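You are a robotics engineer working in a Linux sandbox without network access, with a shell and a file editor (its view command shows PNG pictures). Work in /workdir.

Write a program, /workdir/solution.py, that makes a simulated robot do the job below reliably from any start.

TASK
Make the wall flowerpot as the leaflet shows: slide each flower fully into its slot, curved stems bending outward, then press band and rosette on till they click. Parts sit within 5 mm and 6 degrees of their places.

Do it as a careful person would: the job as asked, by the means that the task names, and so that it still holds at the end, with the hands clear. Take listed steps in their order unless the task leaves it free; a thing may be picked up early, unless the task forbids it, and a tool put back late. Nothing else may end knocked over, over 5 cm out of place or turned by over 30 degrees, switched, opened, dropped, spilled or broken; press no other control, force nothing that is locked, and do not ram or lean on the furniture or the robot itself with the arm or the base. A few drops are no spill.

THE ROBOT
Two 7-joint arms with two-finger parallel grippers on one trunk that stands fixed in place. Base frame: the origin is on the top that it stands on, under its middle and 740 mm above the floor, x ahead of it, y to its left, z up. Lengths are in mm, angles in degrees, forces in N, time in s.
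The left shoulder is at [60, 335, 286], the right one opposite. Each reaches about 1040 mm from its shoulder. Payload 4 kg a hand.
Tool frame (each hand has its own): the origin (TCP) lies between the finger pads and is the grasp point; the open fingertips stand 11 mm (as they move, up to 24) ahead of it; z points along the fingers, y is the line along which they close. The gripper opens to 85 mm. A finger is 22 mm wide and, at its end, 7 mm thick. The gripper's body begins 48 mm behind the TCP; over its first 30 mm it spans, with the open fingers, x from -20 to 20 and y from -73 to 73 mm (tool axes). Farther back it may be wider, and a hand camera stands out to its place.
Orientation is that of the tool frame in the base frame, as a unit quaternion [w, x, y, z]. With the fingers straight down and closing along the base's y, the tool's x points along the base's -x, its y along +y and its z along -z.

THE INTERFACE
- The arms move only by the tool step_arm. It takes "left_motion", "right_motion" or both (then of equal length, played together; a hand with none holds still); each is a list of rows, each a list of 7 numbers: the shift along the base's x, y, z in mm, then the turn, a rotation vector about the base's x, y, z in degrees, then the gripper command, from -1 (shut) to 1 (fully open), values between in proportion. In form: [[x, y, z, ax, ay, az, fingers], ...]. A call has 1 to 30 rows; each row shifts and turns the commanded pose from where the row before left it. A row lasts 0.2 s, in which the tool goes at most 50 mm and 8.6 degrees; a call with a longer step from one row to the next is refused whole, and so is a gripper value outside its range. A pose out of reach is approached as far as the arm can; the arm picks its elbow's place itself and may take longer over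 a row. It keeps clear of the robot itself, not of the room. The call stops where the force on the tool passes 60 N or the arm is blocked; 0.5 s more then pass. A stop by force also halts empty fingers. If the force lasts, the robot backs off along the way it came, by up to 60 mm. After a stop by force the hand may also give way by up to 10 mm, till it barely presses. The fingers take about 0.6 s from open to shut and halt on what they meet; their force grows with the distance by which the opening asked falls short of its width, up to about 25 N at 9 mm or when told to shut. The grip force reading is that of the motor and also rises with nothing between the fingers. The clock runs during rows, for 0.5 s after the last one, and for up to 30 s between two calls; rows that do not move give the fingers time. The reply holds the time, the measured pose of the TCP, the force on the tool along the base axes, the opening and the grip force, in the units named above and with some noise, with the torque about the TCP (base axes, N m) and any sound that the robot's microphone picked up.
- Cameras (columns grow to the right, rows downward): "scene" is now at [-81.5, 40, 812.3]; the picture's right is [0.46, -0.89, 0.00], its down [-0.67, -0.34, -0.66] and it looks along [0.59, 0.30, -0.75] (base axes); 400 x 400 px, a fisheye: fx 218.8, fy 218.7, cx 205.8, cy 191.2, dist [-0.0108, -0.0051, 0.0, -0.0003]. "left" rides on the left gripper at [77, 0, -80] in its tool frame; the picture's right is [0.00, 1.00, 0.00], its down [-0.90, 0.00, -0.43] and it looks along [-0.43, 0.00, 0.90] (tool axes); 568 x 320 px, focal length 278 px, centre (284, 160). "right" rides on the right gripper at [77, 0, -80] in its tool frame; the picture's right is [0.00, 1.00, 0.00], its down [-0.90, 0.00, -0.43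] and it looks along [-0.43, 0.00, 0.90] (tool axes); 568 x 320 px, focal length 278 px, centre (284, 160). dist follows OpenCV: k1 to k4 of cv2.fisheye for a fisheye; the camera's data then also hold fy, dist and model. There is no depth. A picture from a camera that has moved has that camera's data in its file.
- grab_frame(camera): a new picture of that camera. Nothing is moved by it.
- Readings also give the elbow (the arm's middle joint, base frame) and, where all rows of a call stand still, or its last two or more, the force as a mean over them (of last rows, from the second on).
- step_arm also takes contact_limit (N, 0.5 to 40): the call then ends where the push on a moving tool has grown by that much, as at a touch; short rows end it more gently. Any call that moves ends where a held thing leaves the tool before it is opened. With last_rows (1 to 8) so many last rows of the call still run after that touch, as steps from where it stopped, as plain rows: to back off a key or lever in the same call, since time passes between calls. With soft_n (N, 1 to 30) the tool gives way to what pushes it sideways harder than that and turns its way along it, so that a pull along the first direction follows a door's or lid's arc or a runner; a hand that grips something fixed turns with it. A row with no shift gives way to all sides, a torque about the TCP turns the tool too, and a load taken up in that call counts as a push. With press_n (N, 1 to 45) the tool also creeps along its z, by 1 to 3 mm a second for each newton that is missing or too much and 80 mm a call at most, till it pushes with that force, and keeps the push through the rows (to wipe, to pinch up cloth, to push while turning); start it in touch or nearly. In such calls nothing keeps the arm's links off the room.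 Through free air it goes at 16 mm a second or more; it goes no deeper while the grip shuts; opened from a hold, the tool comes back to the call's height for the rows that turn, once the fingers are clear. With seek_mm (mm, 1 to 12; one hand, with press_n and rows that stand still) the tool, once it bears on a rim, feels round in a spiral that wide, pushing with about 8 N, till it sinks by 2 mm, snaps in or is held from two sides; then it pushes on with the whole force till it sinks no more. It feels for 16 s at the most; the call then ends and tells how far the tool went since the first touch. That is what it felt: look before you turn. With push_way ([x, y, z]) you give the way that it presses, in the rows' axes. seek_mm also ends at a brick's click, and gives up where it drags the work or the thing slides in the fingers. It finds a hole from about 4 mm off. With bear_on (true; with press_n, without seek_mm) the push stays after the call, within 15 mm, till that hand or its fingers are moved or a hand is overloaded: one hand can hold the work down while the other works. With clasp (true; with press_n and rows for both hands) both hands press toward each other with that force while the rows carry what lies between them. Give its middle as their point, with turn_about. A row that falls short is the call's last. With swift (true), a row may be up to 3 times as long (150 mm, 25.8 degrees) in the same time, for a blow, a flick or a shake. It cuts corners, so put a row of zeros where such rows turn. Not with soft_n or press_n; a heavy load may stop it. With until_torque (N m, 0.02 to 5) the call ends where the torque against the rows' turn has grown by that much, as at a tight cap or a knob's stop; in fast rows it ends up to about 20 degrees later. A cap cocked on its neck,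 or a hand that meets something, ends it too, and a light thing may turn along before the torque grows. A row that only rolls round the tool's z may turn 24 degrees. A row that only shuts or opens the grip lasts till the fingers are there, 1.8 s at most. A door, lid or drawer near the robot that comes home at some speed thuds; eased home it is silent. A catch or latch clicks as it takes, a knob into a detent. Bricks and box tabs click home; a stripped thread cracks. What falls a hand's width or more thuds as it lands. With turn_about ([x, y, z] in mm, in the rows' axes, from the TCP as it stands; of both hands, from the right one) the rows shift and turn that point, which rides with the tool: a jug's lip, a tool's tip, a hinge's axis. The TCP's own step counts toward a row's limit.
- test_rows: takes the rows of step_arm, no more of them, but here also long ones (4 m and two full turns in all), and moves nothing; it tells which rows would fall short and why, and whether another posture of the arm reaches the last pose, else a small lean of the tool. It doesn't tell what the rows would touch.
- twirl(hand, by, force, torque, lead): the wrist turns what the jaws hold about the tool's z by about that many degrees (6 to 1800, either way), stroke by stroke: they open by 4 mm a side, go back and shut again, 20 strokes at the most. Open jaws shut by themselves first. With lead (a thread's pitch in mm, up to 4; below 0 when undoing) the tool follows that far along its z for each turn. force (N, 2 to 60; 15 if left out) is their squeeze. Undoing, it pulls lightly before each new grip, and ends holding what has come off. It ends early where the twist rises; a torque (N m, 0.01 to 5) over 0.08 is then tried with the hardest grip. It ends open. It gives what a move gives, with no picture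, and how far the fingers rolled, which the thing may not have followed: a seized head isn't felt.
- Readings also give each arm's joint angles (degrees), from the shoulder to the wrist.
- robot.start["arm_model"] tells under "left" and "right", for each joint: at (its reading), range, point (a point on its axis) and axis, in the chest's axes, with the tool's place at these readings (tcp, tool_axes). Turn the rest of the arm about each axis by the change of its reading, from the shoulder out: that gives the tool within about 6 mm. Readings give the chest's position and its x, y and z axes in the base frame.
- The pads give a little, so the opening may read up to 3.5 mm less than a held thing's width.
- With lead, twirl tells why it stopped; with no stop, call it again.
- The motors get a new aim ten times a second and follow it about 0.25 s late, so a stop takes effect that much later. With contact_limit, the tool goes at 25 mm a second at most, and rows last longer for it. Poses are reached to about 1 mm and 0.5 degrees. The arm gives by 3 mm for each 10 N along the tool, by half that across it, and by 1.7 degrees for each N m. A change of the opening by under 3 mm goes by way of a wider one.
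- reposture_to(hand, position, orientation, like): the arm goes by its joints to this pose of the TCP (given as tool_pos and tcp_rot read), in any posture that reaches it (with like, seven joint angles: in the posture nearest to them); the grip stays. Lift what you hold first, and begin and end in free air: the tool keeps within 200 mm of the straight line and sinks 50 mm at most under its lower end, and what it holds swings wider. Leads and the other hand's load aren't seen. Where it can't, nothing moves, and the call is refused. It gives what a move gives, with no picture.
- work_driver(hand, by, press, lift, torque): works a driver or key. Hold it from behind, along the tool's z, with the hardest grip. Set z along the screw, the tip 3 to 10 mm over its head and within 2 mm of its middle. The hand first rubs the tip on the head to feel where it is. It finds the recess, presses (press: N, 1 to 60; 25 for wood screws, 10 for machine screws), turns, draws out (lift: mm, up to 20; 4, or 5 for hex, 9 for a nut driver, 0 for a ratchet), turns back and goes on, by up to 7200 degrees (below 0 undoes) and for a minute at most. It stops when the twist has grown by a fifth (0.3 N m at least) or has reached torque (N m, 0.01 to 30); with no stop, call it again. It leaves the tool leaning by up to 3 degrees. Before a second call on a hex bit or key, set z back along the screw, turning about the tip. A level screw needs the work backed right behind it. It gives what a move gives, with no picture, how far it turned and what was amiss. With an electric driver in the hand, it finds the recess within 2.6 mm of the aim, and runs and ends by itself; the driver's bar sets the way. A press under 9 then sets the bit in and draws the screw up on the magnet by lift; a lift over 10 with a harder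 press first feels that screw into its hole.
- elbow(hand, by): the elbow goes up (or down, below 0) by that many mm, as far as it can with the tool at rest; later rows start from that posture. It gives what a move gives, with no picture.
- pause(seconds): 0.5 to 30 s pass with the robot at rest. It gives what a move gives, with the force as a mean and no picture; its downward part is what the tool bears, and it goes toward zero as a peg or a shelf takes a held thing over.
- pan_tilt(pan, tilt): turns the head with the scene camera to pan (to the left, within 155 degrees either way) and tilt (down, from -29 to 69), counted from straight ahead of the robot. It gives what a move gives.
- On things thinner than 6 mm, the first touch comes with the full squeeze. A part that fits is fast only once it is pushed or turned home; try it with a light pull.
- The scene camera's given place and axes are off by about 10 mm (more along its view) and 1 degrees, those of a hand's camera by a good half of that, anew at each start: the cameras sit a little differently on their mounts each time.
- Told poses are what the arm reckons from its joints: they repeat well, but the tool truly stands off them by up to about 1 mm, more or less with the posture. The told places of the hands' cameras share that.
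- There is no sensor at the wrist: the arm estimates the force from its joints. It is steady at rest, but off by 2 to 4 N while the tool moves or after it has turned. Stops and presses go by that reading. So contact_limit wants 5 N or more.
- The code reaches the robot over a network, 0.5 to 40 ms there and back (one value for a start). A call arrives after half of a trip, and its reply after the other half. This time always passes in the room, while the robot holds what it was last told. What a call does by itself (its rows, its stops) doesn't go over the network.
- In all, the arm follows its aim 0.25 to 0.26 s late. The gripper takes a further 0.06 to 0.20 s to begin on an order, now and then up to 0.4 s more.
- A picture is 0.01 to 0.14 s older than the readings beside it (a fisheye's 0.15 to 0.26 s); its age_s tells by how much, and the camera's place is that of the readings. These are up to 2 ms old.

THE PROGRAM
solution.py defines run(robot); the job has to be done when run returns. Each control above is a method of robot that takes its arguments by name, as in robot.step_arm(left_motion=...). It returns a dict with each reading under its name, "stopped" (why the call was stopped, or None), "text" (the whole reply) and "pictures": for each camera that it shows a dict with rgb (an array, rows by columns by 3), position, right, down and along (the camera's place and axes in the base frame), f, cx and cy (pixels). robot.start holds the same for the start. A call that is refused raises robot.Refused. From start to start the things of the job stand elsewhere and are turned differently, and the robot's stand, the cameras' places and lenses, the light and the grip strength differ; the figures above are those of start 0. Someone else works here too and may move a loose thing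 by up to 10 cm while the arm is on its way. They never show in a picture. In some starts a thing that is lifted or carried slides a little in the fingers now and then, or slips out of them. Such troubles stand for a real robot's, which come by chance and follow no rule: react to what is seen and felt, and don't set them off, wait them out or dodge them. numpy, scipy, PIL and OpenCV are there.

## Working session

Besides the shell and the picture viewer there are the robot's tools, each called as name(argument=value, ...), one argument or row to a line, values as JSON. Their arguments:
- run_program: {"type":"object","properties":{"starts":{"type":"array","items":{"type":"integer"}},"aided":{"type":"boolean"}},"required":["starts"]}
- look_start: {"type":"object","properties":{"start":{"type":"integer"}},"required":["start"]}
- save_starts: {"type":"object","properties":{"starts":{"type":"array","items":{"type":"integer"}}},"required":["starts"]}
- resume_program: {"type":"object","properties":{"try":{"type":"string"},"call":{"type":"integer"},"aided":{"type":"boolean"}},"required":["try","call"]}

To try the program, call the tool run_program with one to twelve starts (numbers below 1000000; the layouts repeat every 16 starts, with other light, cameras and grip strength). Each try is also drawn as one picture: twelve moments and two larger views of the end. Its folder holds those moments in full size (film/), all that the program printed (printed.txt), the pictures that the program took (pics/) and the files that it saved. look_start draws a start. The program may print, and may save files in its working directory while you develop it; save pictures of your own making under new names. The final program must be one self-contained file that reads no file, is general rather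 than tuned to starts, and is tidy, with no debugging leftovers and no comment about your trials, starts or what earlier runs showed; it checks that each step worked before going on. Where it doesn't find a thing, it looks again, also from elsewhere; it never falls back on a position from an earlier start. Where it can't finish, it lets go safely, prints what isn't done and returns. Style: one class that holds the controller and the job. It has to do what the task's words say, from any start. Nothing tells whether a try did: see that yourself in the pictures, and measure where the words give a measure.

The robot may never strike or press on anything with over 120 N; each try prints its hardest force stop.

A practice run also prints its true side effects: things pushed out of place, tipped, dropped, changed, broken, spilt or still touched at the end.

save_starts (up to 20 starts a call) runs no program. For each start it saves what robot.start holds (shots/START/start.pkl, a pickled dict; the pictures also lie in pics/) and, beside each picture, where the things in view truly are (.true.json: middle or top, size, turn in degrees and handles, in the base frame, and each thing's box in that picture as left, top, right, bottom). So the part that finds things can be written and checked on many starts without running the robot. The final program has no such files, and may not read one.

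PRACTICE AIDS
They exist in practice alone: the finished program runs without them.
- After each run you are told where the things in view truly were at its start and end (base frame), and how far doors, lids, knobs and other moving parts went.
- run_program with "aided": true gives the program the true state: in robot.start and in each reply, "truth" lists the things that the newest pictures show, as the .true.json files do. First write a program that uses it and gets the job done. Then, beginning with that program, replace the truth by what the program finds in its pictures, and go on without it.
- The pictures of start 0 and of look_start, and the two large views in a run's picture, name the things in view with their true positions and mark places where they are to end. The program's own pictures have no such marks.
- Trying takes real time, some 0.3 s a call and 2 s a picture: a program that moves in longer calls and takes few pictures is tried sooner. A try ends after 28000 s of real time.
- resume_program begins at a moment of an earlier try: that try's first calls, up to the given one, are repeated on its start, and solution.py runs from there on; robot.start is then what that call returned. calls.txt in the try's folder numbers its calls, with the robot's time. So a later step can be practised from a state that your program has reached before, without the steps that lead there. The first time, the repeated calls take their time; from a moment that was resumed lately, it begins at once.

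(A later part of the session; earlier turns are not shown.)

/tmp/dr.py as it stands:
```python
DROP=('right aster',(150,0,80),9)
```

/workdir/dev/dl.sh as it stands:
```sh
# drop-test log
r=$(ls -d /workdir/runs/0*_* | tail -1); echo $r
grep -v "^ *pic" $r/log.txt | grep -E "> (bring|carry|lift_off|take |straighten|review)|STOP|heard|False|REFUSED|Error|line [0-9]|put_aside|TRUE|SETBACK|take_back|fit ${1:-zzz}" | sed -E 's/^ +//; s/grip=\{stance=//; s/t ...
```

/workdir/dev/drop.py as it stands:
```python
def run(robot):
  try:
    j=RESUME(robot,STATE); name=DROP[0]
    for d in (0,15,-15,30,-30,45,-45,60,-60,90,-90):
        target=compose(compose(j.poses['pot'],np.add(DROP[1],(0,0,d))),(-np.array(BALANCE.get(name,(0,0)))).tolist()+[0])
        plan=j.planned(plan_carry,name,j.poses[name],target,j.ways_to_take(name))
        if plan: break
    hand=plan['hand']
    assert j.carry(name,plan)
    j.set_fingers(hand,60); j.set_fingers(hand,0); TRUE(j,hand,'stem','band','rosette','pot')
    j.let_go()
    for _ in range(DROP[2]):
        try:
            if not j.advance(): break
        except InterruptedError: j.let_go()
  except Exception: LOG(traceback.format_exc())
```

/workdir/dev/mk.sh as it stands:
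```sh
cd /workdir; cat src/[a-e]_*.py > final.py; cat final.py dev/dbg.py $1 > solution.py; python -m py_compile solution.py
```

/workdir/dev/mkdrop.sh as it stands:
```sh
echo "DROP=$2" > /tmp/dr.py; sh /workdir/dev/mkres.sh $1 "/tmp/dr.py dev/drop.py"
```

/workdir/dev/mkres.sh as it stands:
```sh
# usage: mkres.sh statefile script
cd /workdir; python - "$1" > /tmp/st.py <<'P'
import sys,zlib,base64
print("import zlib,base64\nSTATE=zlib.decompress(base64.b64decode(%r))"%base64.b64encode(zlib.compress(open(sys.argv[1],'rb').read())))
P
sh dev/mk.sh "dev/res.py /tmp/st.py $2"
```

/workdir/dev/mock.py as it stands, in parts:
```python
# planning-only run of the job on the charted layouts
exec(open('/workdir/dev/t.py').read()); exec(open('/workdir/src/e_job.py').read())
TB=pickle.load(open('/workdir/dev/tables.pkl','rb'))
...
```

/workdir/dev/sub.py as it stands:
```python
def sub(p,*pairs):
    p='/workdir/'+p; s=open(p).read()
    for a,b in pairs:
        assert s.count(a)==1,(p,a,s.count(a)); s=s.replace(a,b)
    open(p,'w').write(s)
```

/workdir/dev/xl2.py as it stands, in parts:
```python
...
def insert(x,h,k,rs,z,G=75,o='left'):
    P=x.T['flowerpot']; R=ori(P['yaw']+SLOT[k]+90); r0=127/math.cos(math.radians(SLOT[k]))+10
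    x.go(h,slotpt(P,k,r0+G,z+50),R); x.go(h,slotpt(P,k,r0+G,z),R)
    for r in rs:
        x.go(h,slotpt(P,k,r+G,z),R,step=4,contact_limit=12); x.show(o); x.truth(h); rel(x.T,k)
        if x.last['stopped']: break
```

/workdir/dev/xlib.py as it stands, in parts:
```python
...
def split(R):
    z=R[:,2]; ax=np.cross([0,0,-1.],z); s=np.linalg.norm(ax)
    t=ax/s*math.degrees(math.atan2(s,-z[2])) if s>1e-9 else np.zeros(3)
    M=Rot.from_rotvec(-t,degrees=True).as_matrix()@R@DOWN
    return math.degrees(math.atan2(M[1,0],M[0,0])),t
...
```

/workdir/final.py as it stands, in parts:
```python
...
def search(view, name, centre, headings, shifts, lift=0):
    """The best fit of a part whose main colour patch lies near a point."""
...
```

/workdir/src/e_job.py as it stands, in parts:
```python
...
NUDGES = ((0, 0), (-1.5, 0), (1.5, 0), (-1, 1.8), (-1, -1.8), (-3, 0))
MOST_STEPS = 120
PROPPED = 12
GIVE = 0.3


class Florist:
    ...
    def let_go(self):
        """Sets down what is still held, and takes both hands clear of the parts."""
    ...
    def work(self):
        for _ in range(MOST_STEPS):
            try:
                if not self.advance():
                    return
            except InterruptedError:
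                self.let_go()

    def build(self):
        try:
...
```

```bash
cd /workdir && sh dev/dl.sh zzz 300;  sh dev/mkdrop.sh runs/037_start106/state325.pkl "('right aster',(150,0,80),9)"
```

```text
/workdir/runs/040_start106
> carry pot {hand=right [-18.0 0.0 0.0 54.7 0.0]} goal=[286.9 311.4 103.5]}
> take right pot {stance=[-18.0 0.0 0.0 54.7 0.0]}
TRUE ('slotted f', [282.0, 312.0, 30.0], 14.0, 'tilt', 9, [-2.0, 62.0]) ('aster ste', [251.0, 348.0, 8.0], 86.0, 'tilt', 6, [-13.0, 29.0]) ('tulip ste', [273.0, 451.0, 11.0], 97.0, 'tilt', 0, [0.0, 22.0])
> lift_off pot
> put_aside pot
> carry pot {hand=right [-18.0 0.0 0.0 54.7 0.0]} goal=[280.0 240.0 105.0]}
> take right pot {stance=[-18.0 0.0 0.0 54.7 0.0]}
. 24 step r 142.00 [287.7, 293.3, 62.3] F [1.8, -1.0, 0.7] op 29.60 contact_limit=8 STOP 
> bring pot
> put_aside rosette
> carry rosette {hand=right [4.5 -6.1 306.0 27.6 20.0]} goal=[60.0 200.0 19.3]}
> take right rosette {stance=[4.5 -6.1 306.0 27.6 20.0]}
> bring pot
> carry pot {hand=right [-18.0 0.0 0.0 54.7 0.0]} goal=[190.0 220.0 0.0]}
> take right pot {stance=[-18.0 0.0 0.0 54.7 0.0]}
> bring yellow aster
> carry yellow aster {hand=left [149.0 0.0 0.0 27.1 0.0]} goal=[253.6 219.9 0.1]}
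> take left yellow aster {stance=[149.0 0.0 0.0 27.1 0.0]}
> bring yellow aster
> take left yellow aster {stance=[86.5 -0.0 180.0 29.1 -15.0]}
> take left yellow aster {stance=[153.4 -0.0 180.0 29.1 -15.0]}
```

resume_program(
  try="037_start106",
  call=325,
  aided=true,
)

```text
start 106: the program ran to its end; ended at 863 s after 117 calls; force stops 0; side effects: wp stem1 on the floor; picture: runs/041_start106/film.png
truly, at the start (base frame, mm): slotted flowerpot middle [314.0, 205.0, 19.0], turned 14.0 degrees; aster stem middle [256.0, 350.0, 11.0], turned 90.0 degrees; tulip stem middle [267.0, -159.0, 11.0], turned 97.0 degrees; aster stem middle [258.0, 555.0, 11.0], turned 92.0 degrees; tulip stem middle [273.0, 451.0, 11.0], turned 97.0 degrees; aster stem middle [278.0, -22.0, 11.0], turned 101.0 degrees; scalloped rim band middle [248.0, -309.0, 6.0], turned 150.0 degrees; foam rosette middle [104.0, 209.0, 8.0], turned -71.0 degrees
truly, at the end (base frame, mm): slotted flowerpot middle [178.0, 265.0, 19.0], turned -85.0 degrees; aster stem middle [230.0, 346.0, 11.0], turned 38.0 degrees; aster stem middle [366.0, 276.0, 11.0], turned -83.0 degrees; tulip stem middle [350.0, 123.0, 11.0], turned -112.0 degrees; aster stem middle [187.0, 112.0, 11.0], turned 80.0 degrees; scalloped rim band middle [248.0, -309.0, 6.0], turned 150.0 degrees; foam rosette middle [61.0, 200.0, 8.0], turned -70.0 degrees; leaflet middle [-108.0, 311.0, 133.0], turned 87.0 degrees
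```

```bash
cd /workdir && sh dev/dl.sh "right aster" 130
```

```text
/workdir/runs/041_start106
> carry right aster {hand=left [144.5 -9.5 -23.0 26.6 0.0]} goal=[299.0 81.3 79.6]}
fit right aster {pose=[387.3 -29.7 -168.8] score=0.97 seen=1.00 spread=0.39} moved [-0.7 -0.5 0.1] lift 0.00
> take left right aster {stance=[144.5 -9.5 -23.0 26.6 0.0]}
fit right aster {pose=[386.7 -30.3 -169.0] score=0.94 seen=0.87 spread=0.37} moved [0.7 0.5 -0.2] lift 0.00
TRUE ('slotted f', [177.0, 263.0, 19.0], -85.0, 'tilt', 0, [0.0, 38.0]) ('aster ste', [229.0, 344.0, 11.0], 40.0, 'tilt', 0, [0.0,
fit right aster {pose=[290.5 70.0 77.4] score=0.96 seen=1.00 spread=0.39} moved [-3.4 4.5 -0.6] lift 12.00
fit right aster {pose=[290.4 69.3 77.5] score=0.96 seen=1.00 spread=0.42} moved [-0.7 -0.1 0.2] lift 12.00
> lift_off right aster
> put_aside right aster
> carry right aster {hand=right [144.5 -9.5 157.0 26.6 0.0]} goal=[280.0 60.0 167.5]}
fit right aster {pose=[290.7 72.4 77.2] score=0.97 seen=1.00 spread=0.29} moved [3.2 1.4 -0.8] lift 12.00
fit right aster {pose=[290.7 72.4 77.2] score=0.97 seen=1.00 spread=0.29} moved [-0.0 -0.0 0.0] lift 12.00
> take right right aster {stance=[144.5 -9.5 157.0 26.6 0.0]}
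fit right aster {pose=[290.3 76.0 76.5] score=0.96 seen=0.99 spread=0.20} moved [3.4 1.2 -0.7] lift 12.00
fit right aster {pose=[287.0 65.7 170.0] score=0.97 seen=1.00 spread=0.28} moved [-4.0 7.8 -4.0] lift 0.00
fit right aster {pose=[287.0 65.7 170.0] score=0.97 seen=1.00 spread=0.28} moved [0.0 0.0 -0.0] lift 0.00
> bring yellow aster
> carry yellow aster {hand=left [149.0 0.0 180.0 27.1 0.0]} goal=[240.5 266.2 5.1]}
> take left yellow aster {stance=[149.0 0.0 180.0 27.1 0.0]}
> bring yellow aster
> take left yellow aster {stance=[86.5 -0.0 180.0 29.1 -15.0]}
. 84 step l 809.90 [325.4, 272.4, 34.5] F [-0.1, -1.6, 1.1] op 26.70 contact_limit=8 STOP 
SETBACK InterruptedError('the fingers came down on something at the yellow aster')
> bring yellow aster
> take left yellow aster {stance=[86.5 -0.0 180.0 29.1 -15.0]}
. 111 step l 854.10 [326.3, 268.9, 34.5] F [0.6, -0.1, 1.8] op 25.50 contact_limit=8 STOP 
SETBACK InterruptedError('the fingers came down on something at the yellow aster')
```

```bash
cd /workdir; head -32 runs/041_start106/log.txt | cut -c1-420; ls runs | tail -4
```

```text
> carry right aster {hand=left grip={stance=[144.5 -9.5 -23.0 26.6 0.0]} goal=[299.0 81.3 79.6]}
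  > find left right aster [243.0 -48.8 168.1 91.6 0.0]
    . 1 repo l 649.30 [254.3, -40.7, 177.5] F [-3.5, 0.6, 0.7] op 85.30
    pic p000 left
    fit right aster {pose=[387.3 -29.7 -168.8] score=0.97 seen=1.00 spread=0.39} moved [-0.7 -0.5 0.1] lift 0.00
  > take left right aster {stance=[144.5 -9.5 -23.0 26.6 0.0]}
    . 3 repo l 651.60 [243.2, -48.9, 86.4] F [-2.0, -0.3, -0.1] op 85.30
    pic p001 left
    fit right aster {pose=[386.7 -30.3 -169.0] score=0.94 seen=0.87 spread=0.37} moved [0.7 0.5 -0.2] lift 0.00
    . 5 step l 653.00 [243.3, -48.8, 86.3] F [-2.1, -0.4, 0.2] op 35.70
    . 6 step l 653.90 [243.6, -48.6, 52.6] F [-2.3, -0.7, 1.1] op 35.70
    . 7 step l 655.50 [243.1, -48.0, 26.1] F [-0.5, -0.4, -0.3] op 35.70 contact_limit=8
    . 8 step l 656.60 [243.0, -47.9, 27.1] F [-0.4, -0.6, -1.1] op 25.20
  . 9 step l 658.30 [243.2, -48.5, 91.6] F [0.1, 0.8, -1.8] op 25.20
  . 10 repo l 661.40 [273.5, 41.9, 91.4] F [0.0, -0.5, -1.0] op 25.20
  . 11 repo l 664.70 [304.3, 131.2, 91.5] F [1.2, -1.1, -1.1] op 25.20
  . 12 repo l 668.10 [334.3, 221.3, 91.6] F [2.3, -0.7, -0.5] op 25.20
< carry True
. 13 step l 669.20 [334.3, 221.3, 91.6] F [2.1, -0.8, -0.6] op 60.00
. 14 step l 670.50 [334.3, 221.3, 91.6] F [2.2, -0.8, -0.9] op 0.00
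pic p002 left
TRUE ('slotted f', [177.0, 263.0, 19.0], -85.0, 'tilt', 0, [0.0, 38.0]) ('aster ste', [229.0, 344.0, 11.0], 40.0, 'tilt', 0, [0.0, 22.0]) ('tulip ste', [349.0, 123.0, 9.0], -112.0, 'tilt', 5, [-9.0, 27.0]) ('aster ste', [342.0, 171.0, 19.0], -12.0, 'tilt', 5, [-1.0, 39.0])
> let_go
  . 16 step l 671.60 [334.3, 221.3, 91.6] F [2.5, -0.6, -1.0] op 36.00
  . 17 step l 673.00 [334.3, 221.3, 91.6] F [2.5, -1.0, -1.1] op 85.30
  . 18 step r 674.30 [290.2, -690.0, 300.0] F [0.6, -0.8, -1.0] op 85.30
> advance
  @call 18
  > find left right aster [334.5 221.7 56.6 91.6 0.0]
    . 19 repo l 677.10 [338.1, 207.9, 177.9] F [1.9, 0.0, -1.6] op 85.30
    pic p003 left
    > sight_stray {hand=left} right aster
038_start113
039_start106
040_start106
041_start106
```

View /workdir/runs/041_start106/film.png

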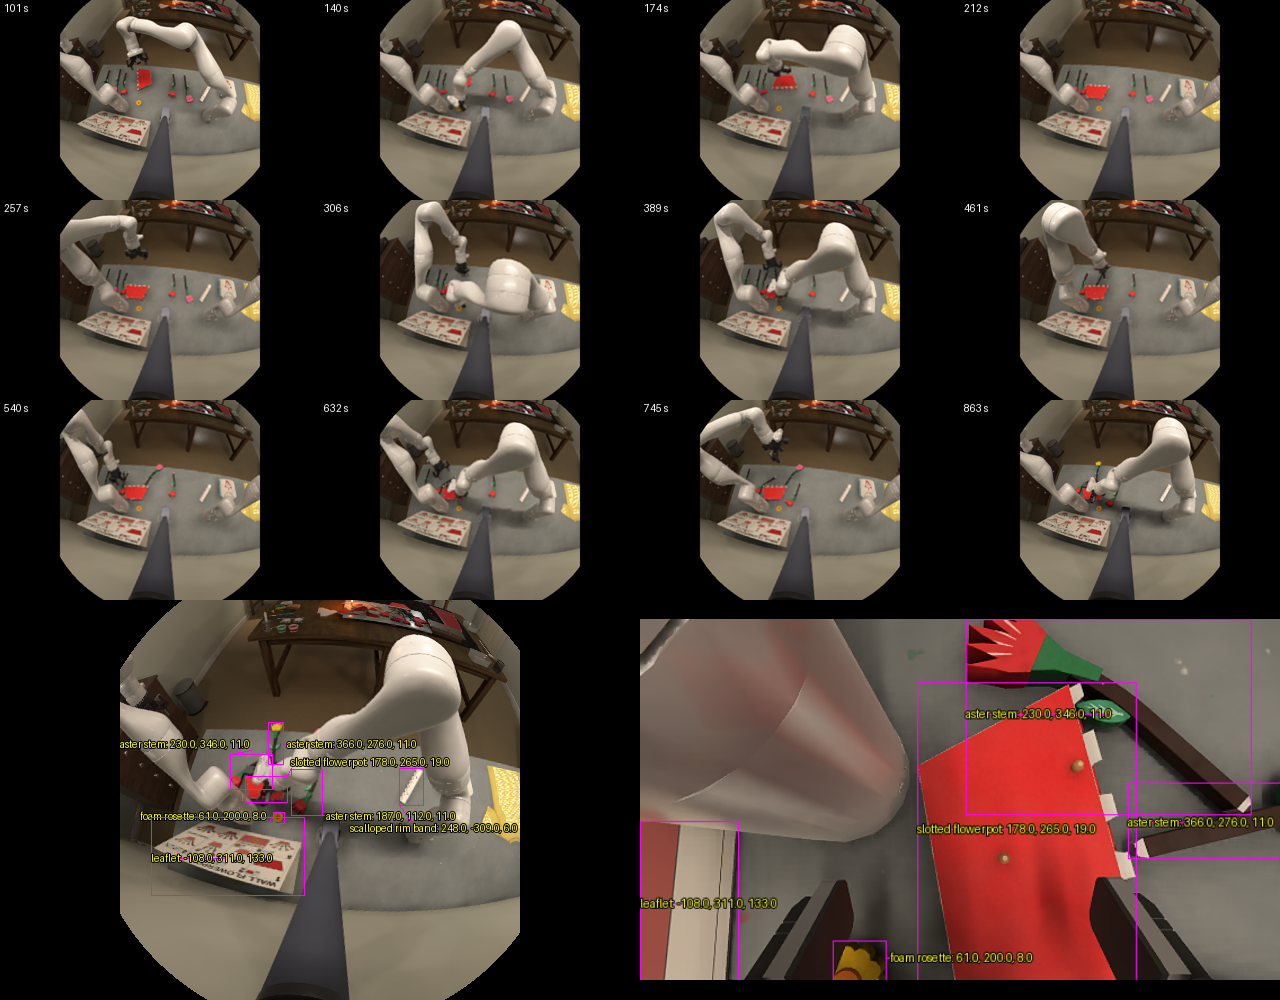

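```bash
cd /workdir && for r in 105; do grep -n "@call\|> bring" runs/037_start$r/log.txt | sed -E 's/^[0-9]+: *//' | tr '\n' ' '; echo; done
```

```text
@call 30 > bring pot @call 50 > bring pot @call 72 > bring yellow aster @call 89 > bring yellow aster @call 107 > bring yellow aster @call 147 > bring left tulip @call 166 > bring left tulip @call 207 > bring right tulip @call 225 > bring right tulip @call 266 > bring left aster @call 284 > bring left aster @call 325 > bring right aster @call 343 > bring right aster @call 384 @call 388 @call 413 @call 418 @call 442 @call 446 @call 470 @call 475 > bring band @call 500 @call 505 > bring rosette @call 528 @call 533 
```

```bash
cd /workdir && sh dev/mkdrop.sh runs/037_start105/state325.pkl "('right aster',(150,0,80),9)"
```

```text
(no output)
```

resume_program(
  try="037_start105",
  call=325,
  aided=true,
)

```text
start 105: the program ran to its end; ended at 916 s after 137 calls; force stops 0; side effects: none; picture: runs/042_start105/film.png
truly, at the start (base frame, mm): slotted flowerpot middle [320.0, 559.0, 19.0], turned 55.0 degrees; aster stem middle [262.0, 737.0, 11.0], turned 90.0 degrees; tulip stem middle [277.0, 256.0, 11.0], turned 88.0 degrees; aster stem middle [194.0, 989.0, 11.0], turned 84.0 degrees; tulip stem middle [218.0, 864.0, 11.0], turned 89.0 degrees; aster stem middle [265.0, 347.0, 11.0], turned -89.0 degrees; scalloped rim band middle [319.0, 97.0, 6.0], turned 145.0 degrees; folded white t-shirt middle [301.0, -125.0, 30.0], turned 91.0 degrees; folded blue t-shirt middle [306.0, -119.0, 10.0], turned 89.0 degrees
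truly, at the end (base frame, mm): slotted flowerpot middle [192.0, 502.0, 19.0], turned -23.0 degrees; aster stem middle [111.0, 612.0, 11.0], turned 8.0 degrees; tulip stem middle [169.0, 634.0, 11.0], turned -7.0 degrees; aster stem middle [240.0, 622.0, 11.0], turned -22.0 degrees; tulip stem middle [301.0, 579.0, 11.0], turned -38.0 degrees; aster stem middle [328.0, 519.0, 11.0], turned -55.0 degrees; scalloped rim band middle [319.0, 97.0, 6.0], turned 145.0 degrees; foam rosette middle [20.0, 920.0, 8.0], turned -52.0 degrees; leaflet middle [-69.0, 665.0, 133.0], turned 99.0 degrees
```

```bash
cd /workdir && sh dev/dl.sh "right aster" 130; grep TRUE runs/042*/log.txt | cut -c1-600
```

```text
/workdir/runs/042_start105
> carry right aster {hand=left [149.5 -12.6 -23.0 28.9 20.0]} goal=[367.1 552.6 146.7]}
fit right aster {pose=[157.7 372.9 1.4] score=0.98 seen=1.00 spread=0.33} moved [1.2 0.9 0.0] lift 0.00
> take left right aster {stance=[149.5 -12.6 -23.0 28.9 20.0]}
fit right aster {pose=[157.5 372.9 1.4] score=0.97 seen=0.94 spread=0.25} moved [-0.2 0.1 -0.1] lift 0.00
TRUE ('slotted f', [192.0, 503.0, 19.0], -23.0, 'tilt', 0, [0.0, 38.0]) ('aster ste', [111.0, 612.0, 11.0], 8.0, 'tilt', 0, [0.0, 
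fit right aster {pose=[381.7 575.1 160.2] score=0.92 seen=1.00 spread=0.34} moved [1.1 6.9 -1.8] lift 12.00
fit right aster {pose=[381.7 575.2 160.2] score=0.92 seen=1.00 spread=0.34} moved [0.0 -0.0 -0.0] lift 12.00
> lift_off right aster
> put_aside right aster
> carry right aster {hand=left [144.5 -9.5 -23.0 26.6 0.0]} goal=[380.0 580.0 265.2]}
fit right aster {pose=[381.5 575.1 160.2] score=0.93 seen=1.00 spread=0.37} moved [0.6 4.1 -1.8] lift 12.00
fit right aster {pose=[381.5 575.1 160.2] score=0.93 seen=1.00 spread=0.37} moved [0.0 -0.0 0.0] lift 12.00
> take left right aster {stance=[144.5 -9.5 -23.0 26.6 0.0]}
fit right aster {pose=[379.2 575.7 159.5] score=0.90 seen=0.87 spread=0.37} moved [2.4 0.2 -0.7] lift 12.00
. 30 step l 707.50 [247.8, 636.1, 44.0] F [-1.2, -0.8, 1.9] op 36.40 contact_limit=8 STOP 
fit right aster {pose=[377.2 584.5 -93.1] score=0.99 seen=1.00 spread=0.33} moved [7.0 7.7 -3.1] lift 0.00
fit right aster {pose=[377.1 584.5 -93.1] score=0.99 seen=1.00 spread=0.33} moved [0.0 -0.0 0.0] lift 0.00
> bring right aster
> carry right aster {hand=left [144.5 -9.5 -23.0 26.6 0.0]} goal=[297.7 531.9 34.7]}
fit right aster {pose=[377.4 584.2 -93.2] score=0.98 seen=1.00 spread=0.33} moved [0.3 0.3 -0.1] lift 0.00
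> take left right aster {stance=[144.5 -9.5 -23.0 26.6 0.0]}
fit right aster {pose=[377.2 584.7 -93.1] score=0.95 seen=0.87 spread=0.31} moved [-0.5 -0.3 0.1] lift 0.00
fit right aster {pose=[298.6 534.3 34.2] score=0.99 seen=1.00 spread=0.33} moved [2.1 1.4 -0.5] lift 0.00
> bring right aster
fit right aster {pose=[299.0 533.9 34.3] score=0.97 seen=0.87 spread=0.39} moved [0.1 -0.6 0.1] lift 0.00
fit right aster {pose=[298.5 533.2 34.4] score=0.97 seen=0.87 spread=0.41} moved [-0.8 -0.3 0.1] lift 0.00
> take left right aster {stance=[77.0 0.0 180.0 27.1 0.0]}
fit right aster {pose=[298.7 534.0 34.3] score=0.92 seen=0.70 spread=0.22} moved [0.7 0.6 -0.1] lift 0.00
fit right aster {pose=[241.4 494.8 35.2] score=0.97 seen=0.85 spread=0.54} moved [-1.9 0.9 0.2] lift 0.00
> take left right aster {stance=[144.5 -9.5 157.0 26.6 0.0]}
fit right aster {pose=[241.7 495.3 35.2] score=0.92 seen=0.82 spread=0.30} moved [0.5 0.3 -0.0] lift 0.00
fit right aster {pose=[222.3 481.3 34.4] score=0.94 seen=0.78 spread=0.66} moved [1.0 1.3 -0.5] lift 0.00
> review
fit right aster {pose=[222.7 481.5 34.8] score=0.94 seen=0.81 spread=0.83} moved [1.1 0.6 0.2] lift 0.00
fit right aster {pose=[223.7 478.6 35.4] score=0.86 seen=0.79 spread=0.91} moved [0.1 -2.2 0.4] lift 0.00
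> bring left tulip
> take left left tulip {stance=[136.0 2.6 184.6 27.1 0.0]}
TRUE ('slotted f', [192.0, 503.0, 19.0], -23.0, 'tilt', 0, [0.0, 38.0]) ('aster ste', [111.0, 612.0, 11.0], 8.0, 'tilt', 0, [0.0, 22.0]) ('tulip ste', [172.0, 636.0, 11.0], -9.0, 'tilt', 0, [0.0, 22.0]) ('aster ste', [240.0, 622.0, 11.0], -23.0, 'tilt', 0, [0.0, 22.0]) ('tulip ste', [301.0, 579.0, 11.0], -38.0, 'tilt', 0, [0.0, 22.0]) ('aster ste', [291.0, 636.0, 32.0], 70.0, 'tilt', 3, [18.0, 46.0])
```

```bash
cd /workdir; ls runs | tail -2; sh dev/mkdrop.sh runs/037_start105/state475.pkl "('band',(22,8,12),7)"
```

```text
041_start106
042_start105
```

resume_program(
  try="037_start105",
  call=475,
  aided=true,
)

```text
start 105: the program ran to its end; ended at 1032 s after 49 calls; force stops 0; side effects: none; picture: runs/043_start105/film.png
truly, at the start (base frame, mm): slotted flowerpot middle [320.0, 559.0, 19.0], turned 55.0 degrees; aster stem middle [262.0, 737.0, 11.0], turned 90.0 degrees; tulip stem middle [277.0, 256.0, 11.0], turned 88.0 degrees; aster stem middle [194.0, 989.0, 11.0], turned 84.0 degrees; tulip stem middle [218.0, 864.0, 11.0], turned 89.0 degrees; aster stem middle [265.0, 347.0, 11.0], turned -89.0 degrees; scalloped rim band middle [319.0, 97.0, 6.0], turned 145.0 degrees; folded white t-shirt middle [301.0, -125.0, 30.0], turned 91.0 degrees; folded blue t-shirt middle [306.0, -119.0, 10.0], turned 89.0 degrees
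truly, at the end (base frame, mm): slotted flowerpot middle [193.0, 500.0, 19.0], turned -23.0 degrees; aster stem middle [109.0, 613.0, 11.0], turned 9.0 degrees; tulip stem middle [169.0, 633.0, 11.0], turned -7.0 degrees; aster stem middle [241.0, 621.0, 11.0], turned -22.0 degrees; tulip stem middle [300.0, 576.0, 11.0], turned -38.0 degrees; aster stem middle [328.0, 518.0, 11.0], turned -54.0 degrees; scalloped rim band middle [358.0, 358.0, 6.0], turned -54.0 degrees; foam rosette middle [20.0, 920.0, 8.0], turned -52.0 degrees
```

```bash
cd /workdir && sh dev/dl.sh "band" 130 40; grep TRUE runs/043*/log.txt | grep -o "('scallop.*"
```

```text
/workdir/runs/043_start105
> carry band {hand=left [-3.0 8.0 -90.0 28.7 -20.0]} goal=[192.2 525.9 49.0]}
fit band {pose=[318.0 95.2 -125.1] score=1.00 seen=1.00 spread=0.19} moved [-1.4 -0.6 -0.1] lift 0.00
> take left band {stance=[-3.0 8.0 -90.0 28.7 -20.0]}
fit band {pose=[318.0 95.4 -125.1] score=0.98 seen=0.92 spread=0.12} moved [-0.2 -0.1 -0.0] lift 0.00
TRUE ('slotted f', [192.0, 500.0, 19.0], -23.0, 'tilt', 0, [0.0, 38.0]) ('aster ste', [109.0, 613.0, 11.0], 9.0, 'tilt', 0, [0.0, 
fit band {pose=[121.6 576.2 49.8] score=0.62 seen=0.69 spread=0.45} moved [-0.2 0.8 1.8] lift 29.00
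fit band {pose=[121.6 576.2 49.8] score=0.62 seen=0.69 spread=0.45} moved [0.0 -0.0 -0.0] lift 29.00
> lift_off band
> put_aside band
> carry band {hand=left [-3.0 0.0 90.0 26.4 0.0]} goal=[360.0 380.0 49.8]}
fit band {pose=[189.0 520.2 50.7] score=0.89 seen=0.95 spread=0.24} moved [-6.5 -1.9 -3.3] lift 29.00
fit band {pose=[189.0 520.2 50.6] score=0.89 seen=0.95 spread=0.24} moved [-0.0 0.0 -0.0] lift 29.00
< carry False
> lift_off band
> put_aside band
> carry band {hand=left [-3.0 8.0 90.0 28.7 20.0]} goal=[360.0 360.0 35.6]}
fit band {pose=[188.7 520.0 51.0] score=0.90 seen=1.00 spread=0.22} moved [-0.3 0.4 3.0] lift 29.00
fit band {pose=[188.7 520.0 51.0] score=0.90 seen=1.00 spread=0.22} moved [0.0 -0.0 -0.0] lift 29.00
> take left band {stance=[-3.0 8.0 90.0 28.7 20.0]}
fit band {pose=[188.3 519.9 51.1] score=0.81 seen=1.00 spread=0.18} moved [-0.3 0.2 0.2] lift 29.00
. 38 step l 1015.50 [180.2, 522.0, 53.3] F [-1.0, -1.5, 2.6] op 42.40 contact_limit=8 STOP 
fit band {pose=[360.5 359.9 36.1] score=1.00 seen=1.00 spread=0.18} moved [0.3 -0.4 0.1] lift 0.00
fit band {pose=[360.5 359.9 36.1] score=1.00 seen=1.00 spread=0.18} moved [-0.0 0.0 0.0] lift 0.00
('scalloped', [188.0, 519.0, 40.0], -39.0, 'tilt', 27, [29.0, 52.0])
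```

```bash
cd /workdir && sh dev/mkdrop.sh runs/037_start105/state505.pkl "('rosette',(58,12,0),16)"
```

```text
(no output)
```

resume_program(
  try="037_start105",
  call=505,
  aided=true,
)

```text
start 105: the program ran to its end; ended at 1139 s after 56 calls; force stops 0; side effects: none; picture: runs/044_start105/film.png
truly, at the start (base frame, mm): slotted flowerpot middle [320.0, 559.0, 19.0], turned 55.0 degrees; aster stem middle [262.0, 737.0, 11.0], turned 90.0 degrees; tulip stem middle [277.0, 256.0, 11.0], turned 88.0 degrees; aster stem middle [194.0, 989.0, 11.0], turned 84.0 degrees; tulip stem middle [218.0, 864.0, 11.0], turned 89.0 degrees; aster stem middle [265.0, 347.0, 11.0], turned -89.0 degrees; scalloped rim band middle [319.0, 97.0, 6.0], turned 145.0 degrees; folded white t-shirt middle [301.0, -125.0, 30.0], turned 91.0 degrees; folded blue t-shirt middle [306.0, -119.0, 10.0], turned 89.0 degrees
truly, at the end (base frame, mm): slotted flowerpot middle [192.0, 501.0, 19.0], turned -23.0 degrees; aster stem middle [109.0, 613.0, 11.0], turned 9.0 degrees; tulip stem middle [169.0, 633.0, 11.0], turned -7.0 degrees; aster stem middle [241.0, 621.0, 11.0], turned -22.0 degrees; tulip stem middle [300.0, 576.0, 11.0], turned -38.0 degrees; aster stem middle [327.0, 518.0, 11.0], turned -54.0 degrees; scalloped rim band middle [205.0, 531.0, 36.0], turned -23.0 degrees; foam rosette middle [210.0, 598.0, 16.0], turned -43.0 degrees; leaflet middle [-69.0, 665.0, 133.0], turned 99.0 degrees; folded white t-shirt middle [301.0, -125.0, 30.0], turned 91.0 degrees; folded blue t-shirt middle [306.0, -119.0, 10.0], turned 89.0 degrees
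```

```bash
cd /workdir && sh dev/dl.sh "rosette" 130 45; grep TRUE runs/044*/log.txt | grep -o "('foam.*"
```

```text
/workdir/runs/044_start105
> carry rosette {hand=left [7.2 -2.3 162.0 27.6 -20.0]} goal=[203.3 561.8 67.4]}
fit rosette {pose=[20.4 920.3 1.8] score=0.98 seen=1.00 spread=0.34} moved [-0.2 -0.4 -0.1] lift 0.00
> take left rosette {stance=[7.2 -2.3 162.0 27.6 -20.0]}
fit rosette {pose=[21.5 920.3 1.8] score=0.94 seen=1.00 spread=0.19} moved [1.1 -0.1 0.0] lift 0.00
TRUE ('slotted f', [192.0, 501.0, 19.0], -23.0, 'tilt', 0, [0.0, 38.0]) ('aster ste', [109.0, 613.0, 11.0], 9.0, 'tilt', 0, [0.0, 
fit rosette {pose=[210.4 598.9 10.8] score=0.43 seen=1.00 spread=0.69} moved [15.5 -7.9 -7.2] lift 12.00
< sight_stray False
fit rosette {pose=[210.0 598.6 17.3] score=0.51 seen=1.00 spread=0.60} moved [-3.7 -2.3 5.3] lift 12.00
fit rosette {pose=[210.1 598.4 17.9] score=0.51 seen=1.00 spread=0.60} moved [0.1 -0.2 0.5] lift 12.00
> lift_off rosette
> put_aside rosette
> carry rosette {hand=left [0.0 0.0 198.0 25.2 0.0]} goal=[360.0 440.0 17.9]}
fit rosette {pose=[208.5 598.9 34.3] score=0.43 seen=1.00 spread=0.61} moved [16.1 -8.8 4.3] lift 12.00
< sight_stray False
fit rosette {pose=[211.3 598.9 1.7] score=0.51 seen=1.00 spread=0.73} moved [1.3 0.5 1.7] lift 12.00
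fit rosette {pose=[211.4 598.8 1.7] score=0.49 seen=1.00 spread=0.75} moved [0.1 -0.1 -0.0] lift 12.00
< sight_stray False
fit rosette {pose=[210.0 598.1 9.1] score=0.48 seen=1.00 spread=0.65} moved [17.4 -14.2 -2.9] lift 12.00
< sight_stray False
SETBACK LookupError('the rosette is nowhere to be seen')
File "solution.py", line 1584, in run
File "solution.py", line 1530, in w
File "solution.py", line 1459, in advance
File "solution.py", line 1530, in w
File "solution.py", line 1428, in lift_off
self.put_aside(name)
File "solution.py", line 1530, in w
File "solution.py", line 1422, in put_aside
File "solution.py", line 1530, in w
File "solution.py", line 1234, in carry
File "solution.py", line 1530, in w
File "solution.py", line 1115, in find
raise LookupError(f"the {name} is nowhere to be seen")
LookupError: the rosette is nowhere to be seen
('foam rose', [210.0, 598.0, 16.0], -43.0, 'tilt', 137, [-9.0, 41.0])
```

```bash
cd /workdir; python - <<'E'
import glob,re
n=0; ev=[]
for log in sorted(glob.glob('runs/02[4-9]_*/log.txt')+glob.glob('runs/03[0267]_*/log.txt')):
    L=open(log).read().split('\n')
    if not any('> survey' in l for l in L): continue
    n+=1; cur=None; k=0
    for i,l in enumerate(L):
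        m=re.search(r'> take (left|right) (.*) \{',l)
        if m: cur=m.group(2); k=0; held=False
        m=re.search(r'\. \d+ (\w+) . [\d.]+ \[([^\]]*)\].* op ([\d.]+)',l)
        if m and cur:
            k+=1
            if float(m.group(3))<1 and k>=5:
                ev.append((log.split('/')[1],cur,m.group(1),k-5,m.group(2))); cur=None
        if '> put_down' in l or '> advance' in l or '> watch' in l: cur=None
print(n,len(ev))
for e in ev: print(*e)
E
grep -c "> carry" runs/037*/log.txt | cut -d: -f2 | tr '\n' ' '
```

```text
55 19
026_start11 rosette repo 2 175.4, 107.5, 92.3
026_start7 pot step 1 381.2, 554.7, 121.3
026_start7 left aster repo 2 300.5, 711.5, 91.3
027_start12 right aster step 0 100.6, 113.3, 28.6
028_start18 left tulip step 0 286.7, -85.6, 27.1
028_start22 rosette repo 21 169.9, 450.2, 92.7
030_start17 yellow aster step 0 277.8, 1003.5, 29.0
030_start19 rosette repo 2 171.4, 554.7, 90.3
030_start25 pot repo 5 284.2, 536.5, 119.3
030_start27 pot step 1 270.9, 374.6, 121.7
030_start27 yellow aster repo 3 188.2, 768.1, 92.4
030_start30 left tulip repo 2 186.6, 236.2, 93.7
032_start21 yellow aster step 0 130.3, 874.5, 26.8
032_start27 left tulip step 2 212.5, 490.5, 102.5
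037_start106 pot repo 3 295.5, 193.2, 119.3
037_start108 right tulip step 1 275.4, 422.3, 29.5
037_start110 pot step 1 222.9, 454.6, 121.4
037_start115 pot step 0 289.9, 549.5, 54.3
037_start125 left tulip repo 2 259.9, 355.2, 91.2
10 10 11 14 12 9 10 11 9 13 9 10 
```

```bash
cd /workdir && python - <<'E'
import sys; sys.path.insert(0,'dev')
from sub import sub
sub('src/e_job.py',
('''MOST_STEPS = 120
PROPPED = 12
GIVE = 0.3
''','''MOST_STEPS, MOST_MISSES = 120, 10
PROPPED = 12  # about how high a part lies that leans on another
GIVE = 0.3  # mm by which the arm yields to each newton along the tool
'''),
('''            except InterruptedError:
                self.let_go()

    def build''','''            except InterruptedError as setback:
                self.let_go()
                if max(self.misses.values()) >= MOST_MISSES:
                    raise LookupError(f"time and again, {setback}") from None

    def build'''))
E
sh dev/mk.sh; awk 'length>120 {print FILENAME": "FNR}' final.py; python -m pyflakes final.py 2>&1 | head; python - <<'E'
import ast,re
s=open('/workdir/final.py').read(); t=ast.parse(s)
names=set()
for n in ast.walk(t):
    if isinstance(n,ast.FunctionDef): names.add(n.name)
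for n in t.body:
    if isinstance(n,ast.Assign):
        for x in ast.walk(n):
            if isinstance(x,ast.Name) and isinstance(x.ctx,ast.Store): names.add(x.id)
print('used once:',[n for n in names if len(re.findall(r'\b'+n+r'\b',s))<2])
print([l for l in s.split('\n') if re.search(r'open\(|pickle|truth|print\(',l)])
E
cp final.py solution.py; wc solution.py
```

```text
python3.13: No module named pyflakes
used once: ['__init__', 'run']
['            print("Stopped:", trouble)', '        print("Not done: " + ", ".join(undone) if undone else "The flowerpot is finished.")']
 1502  8984 76808 solution.py
```

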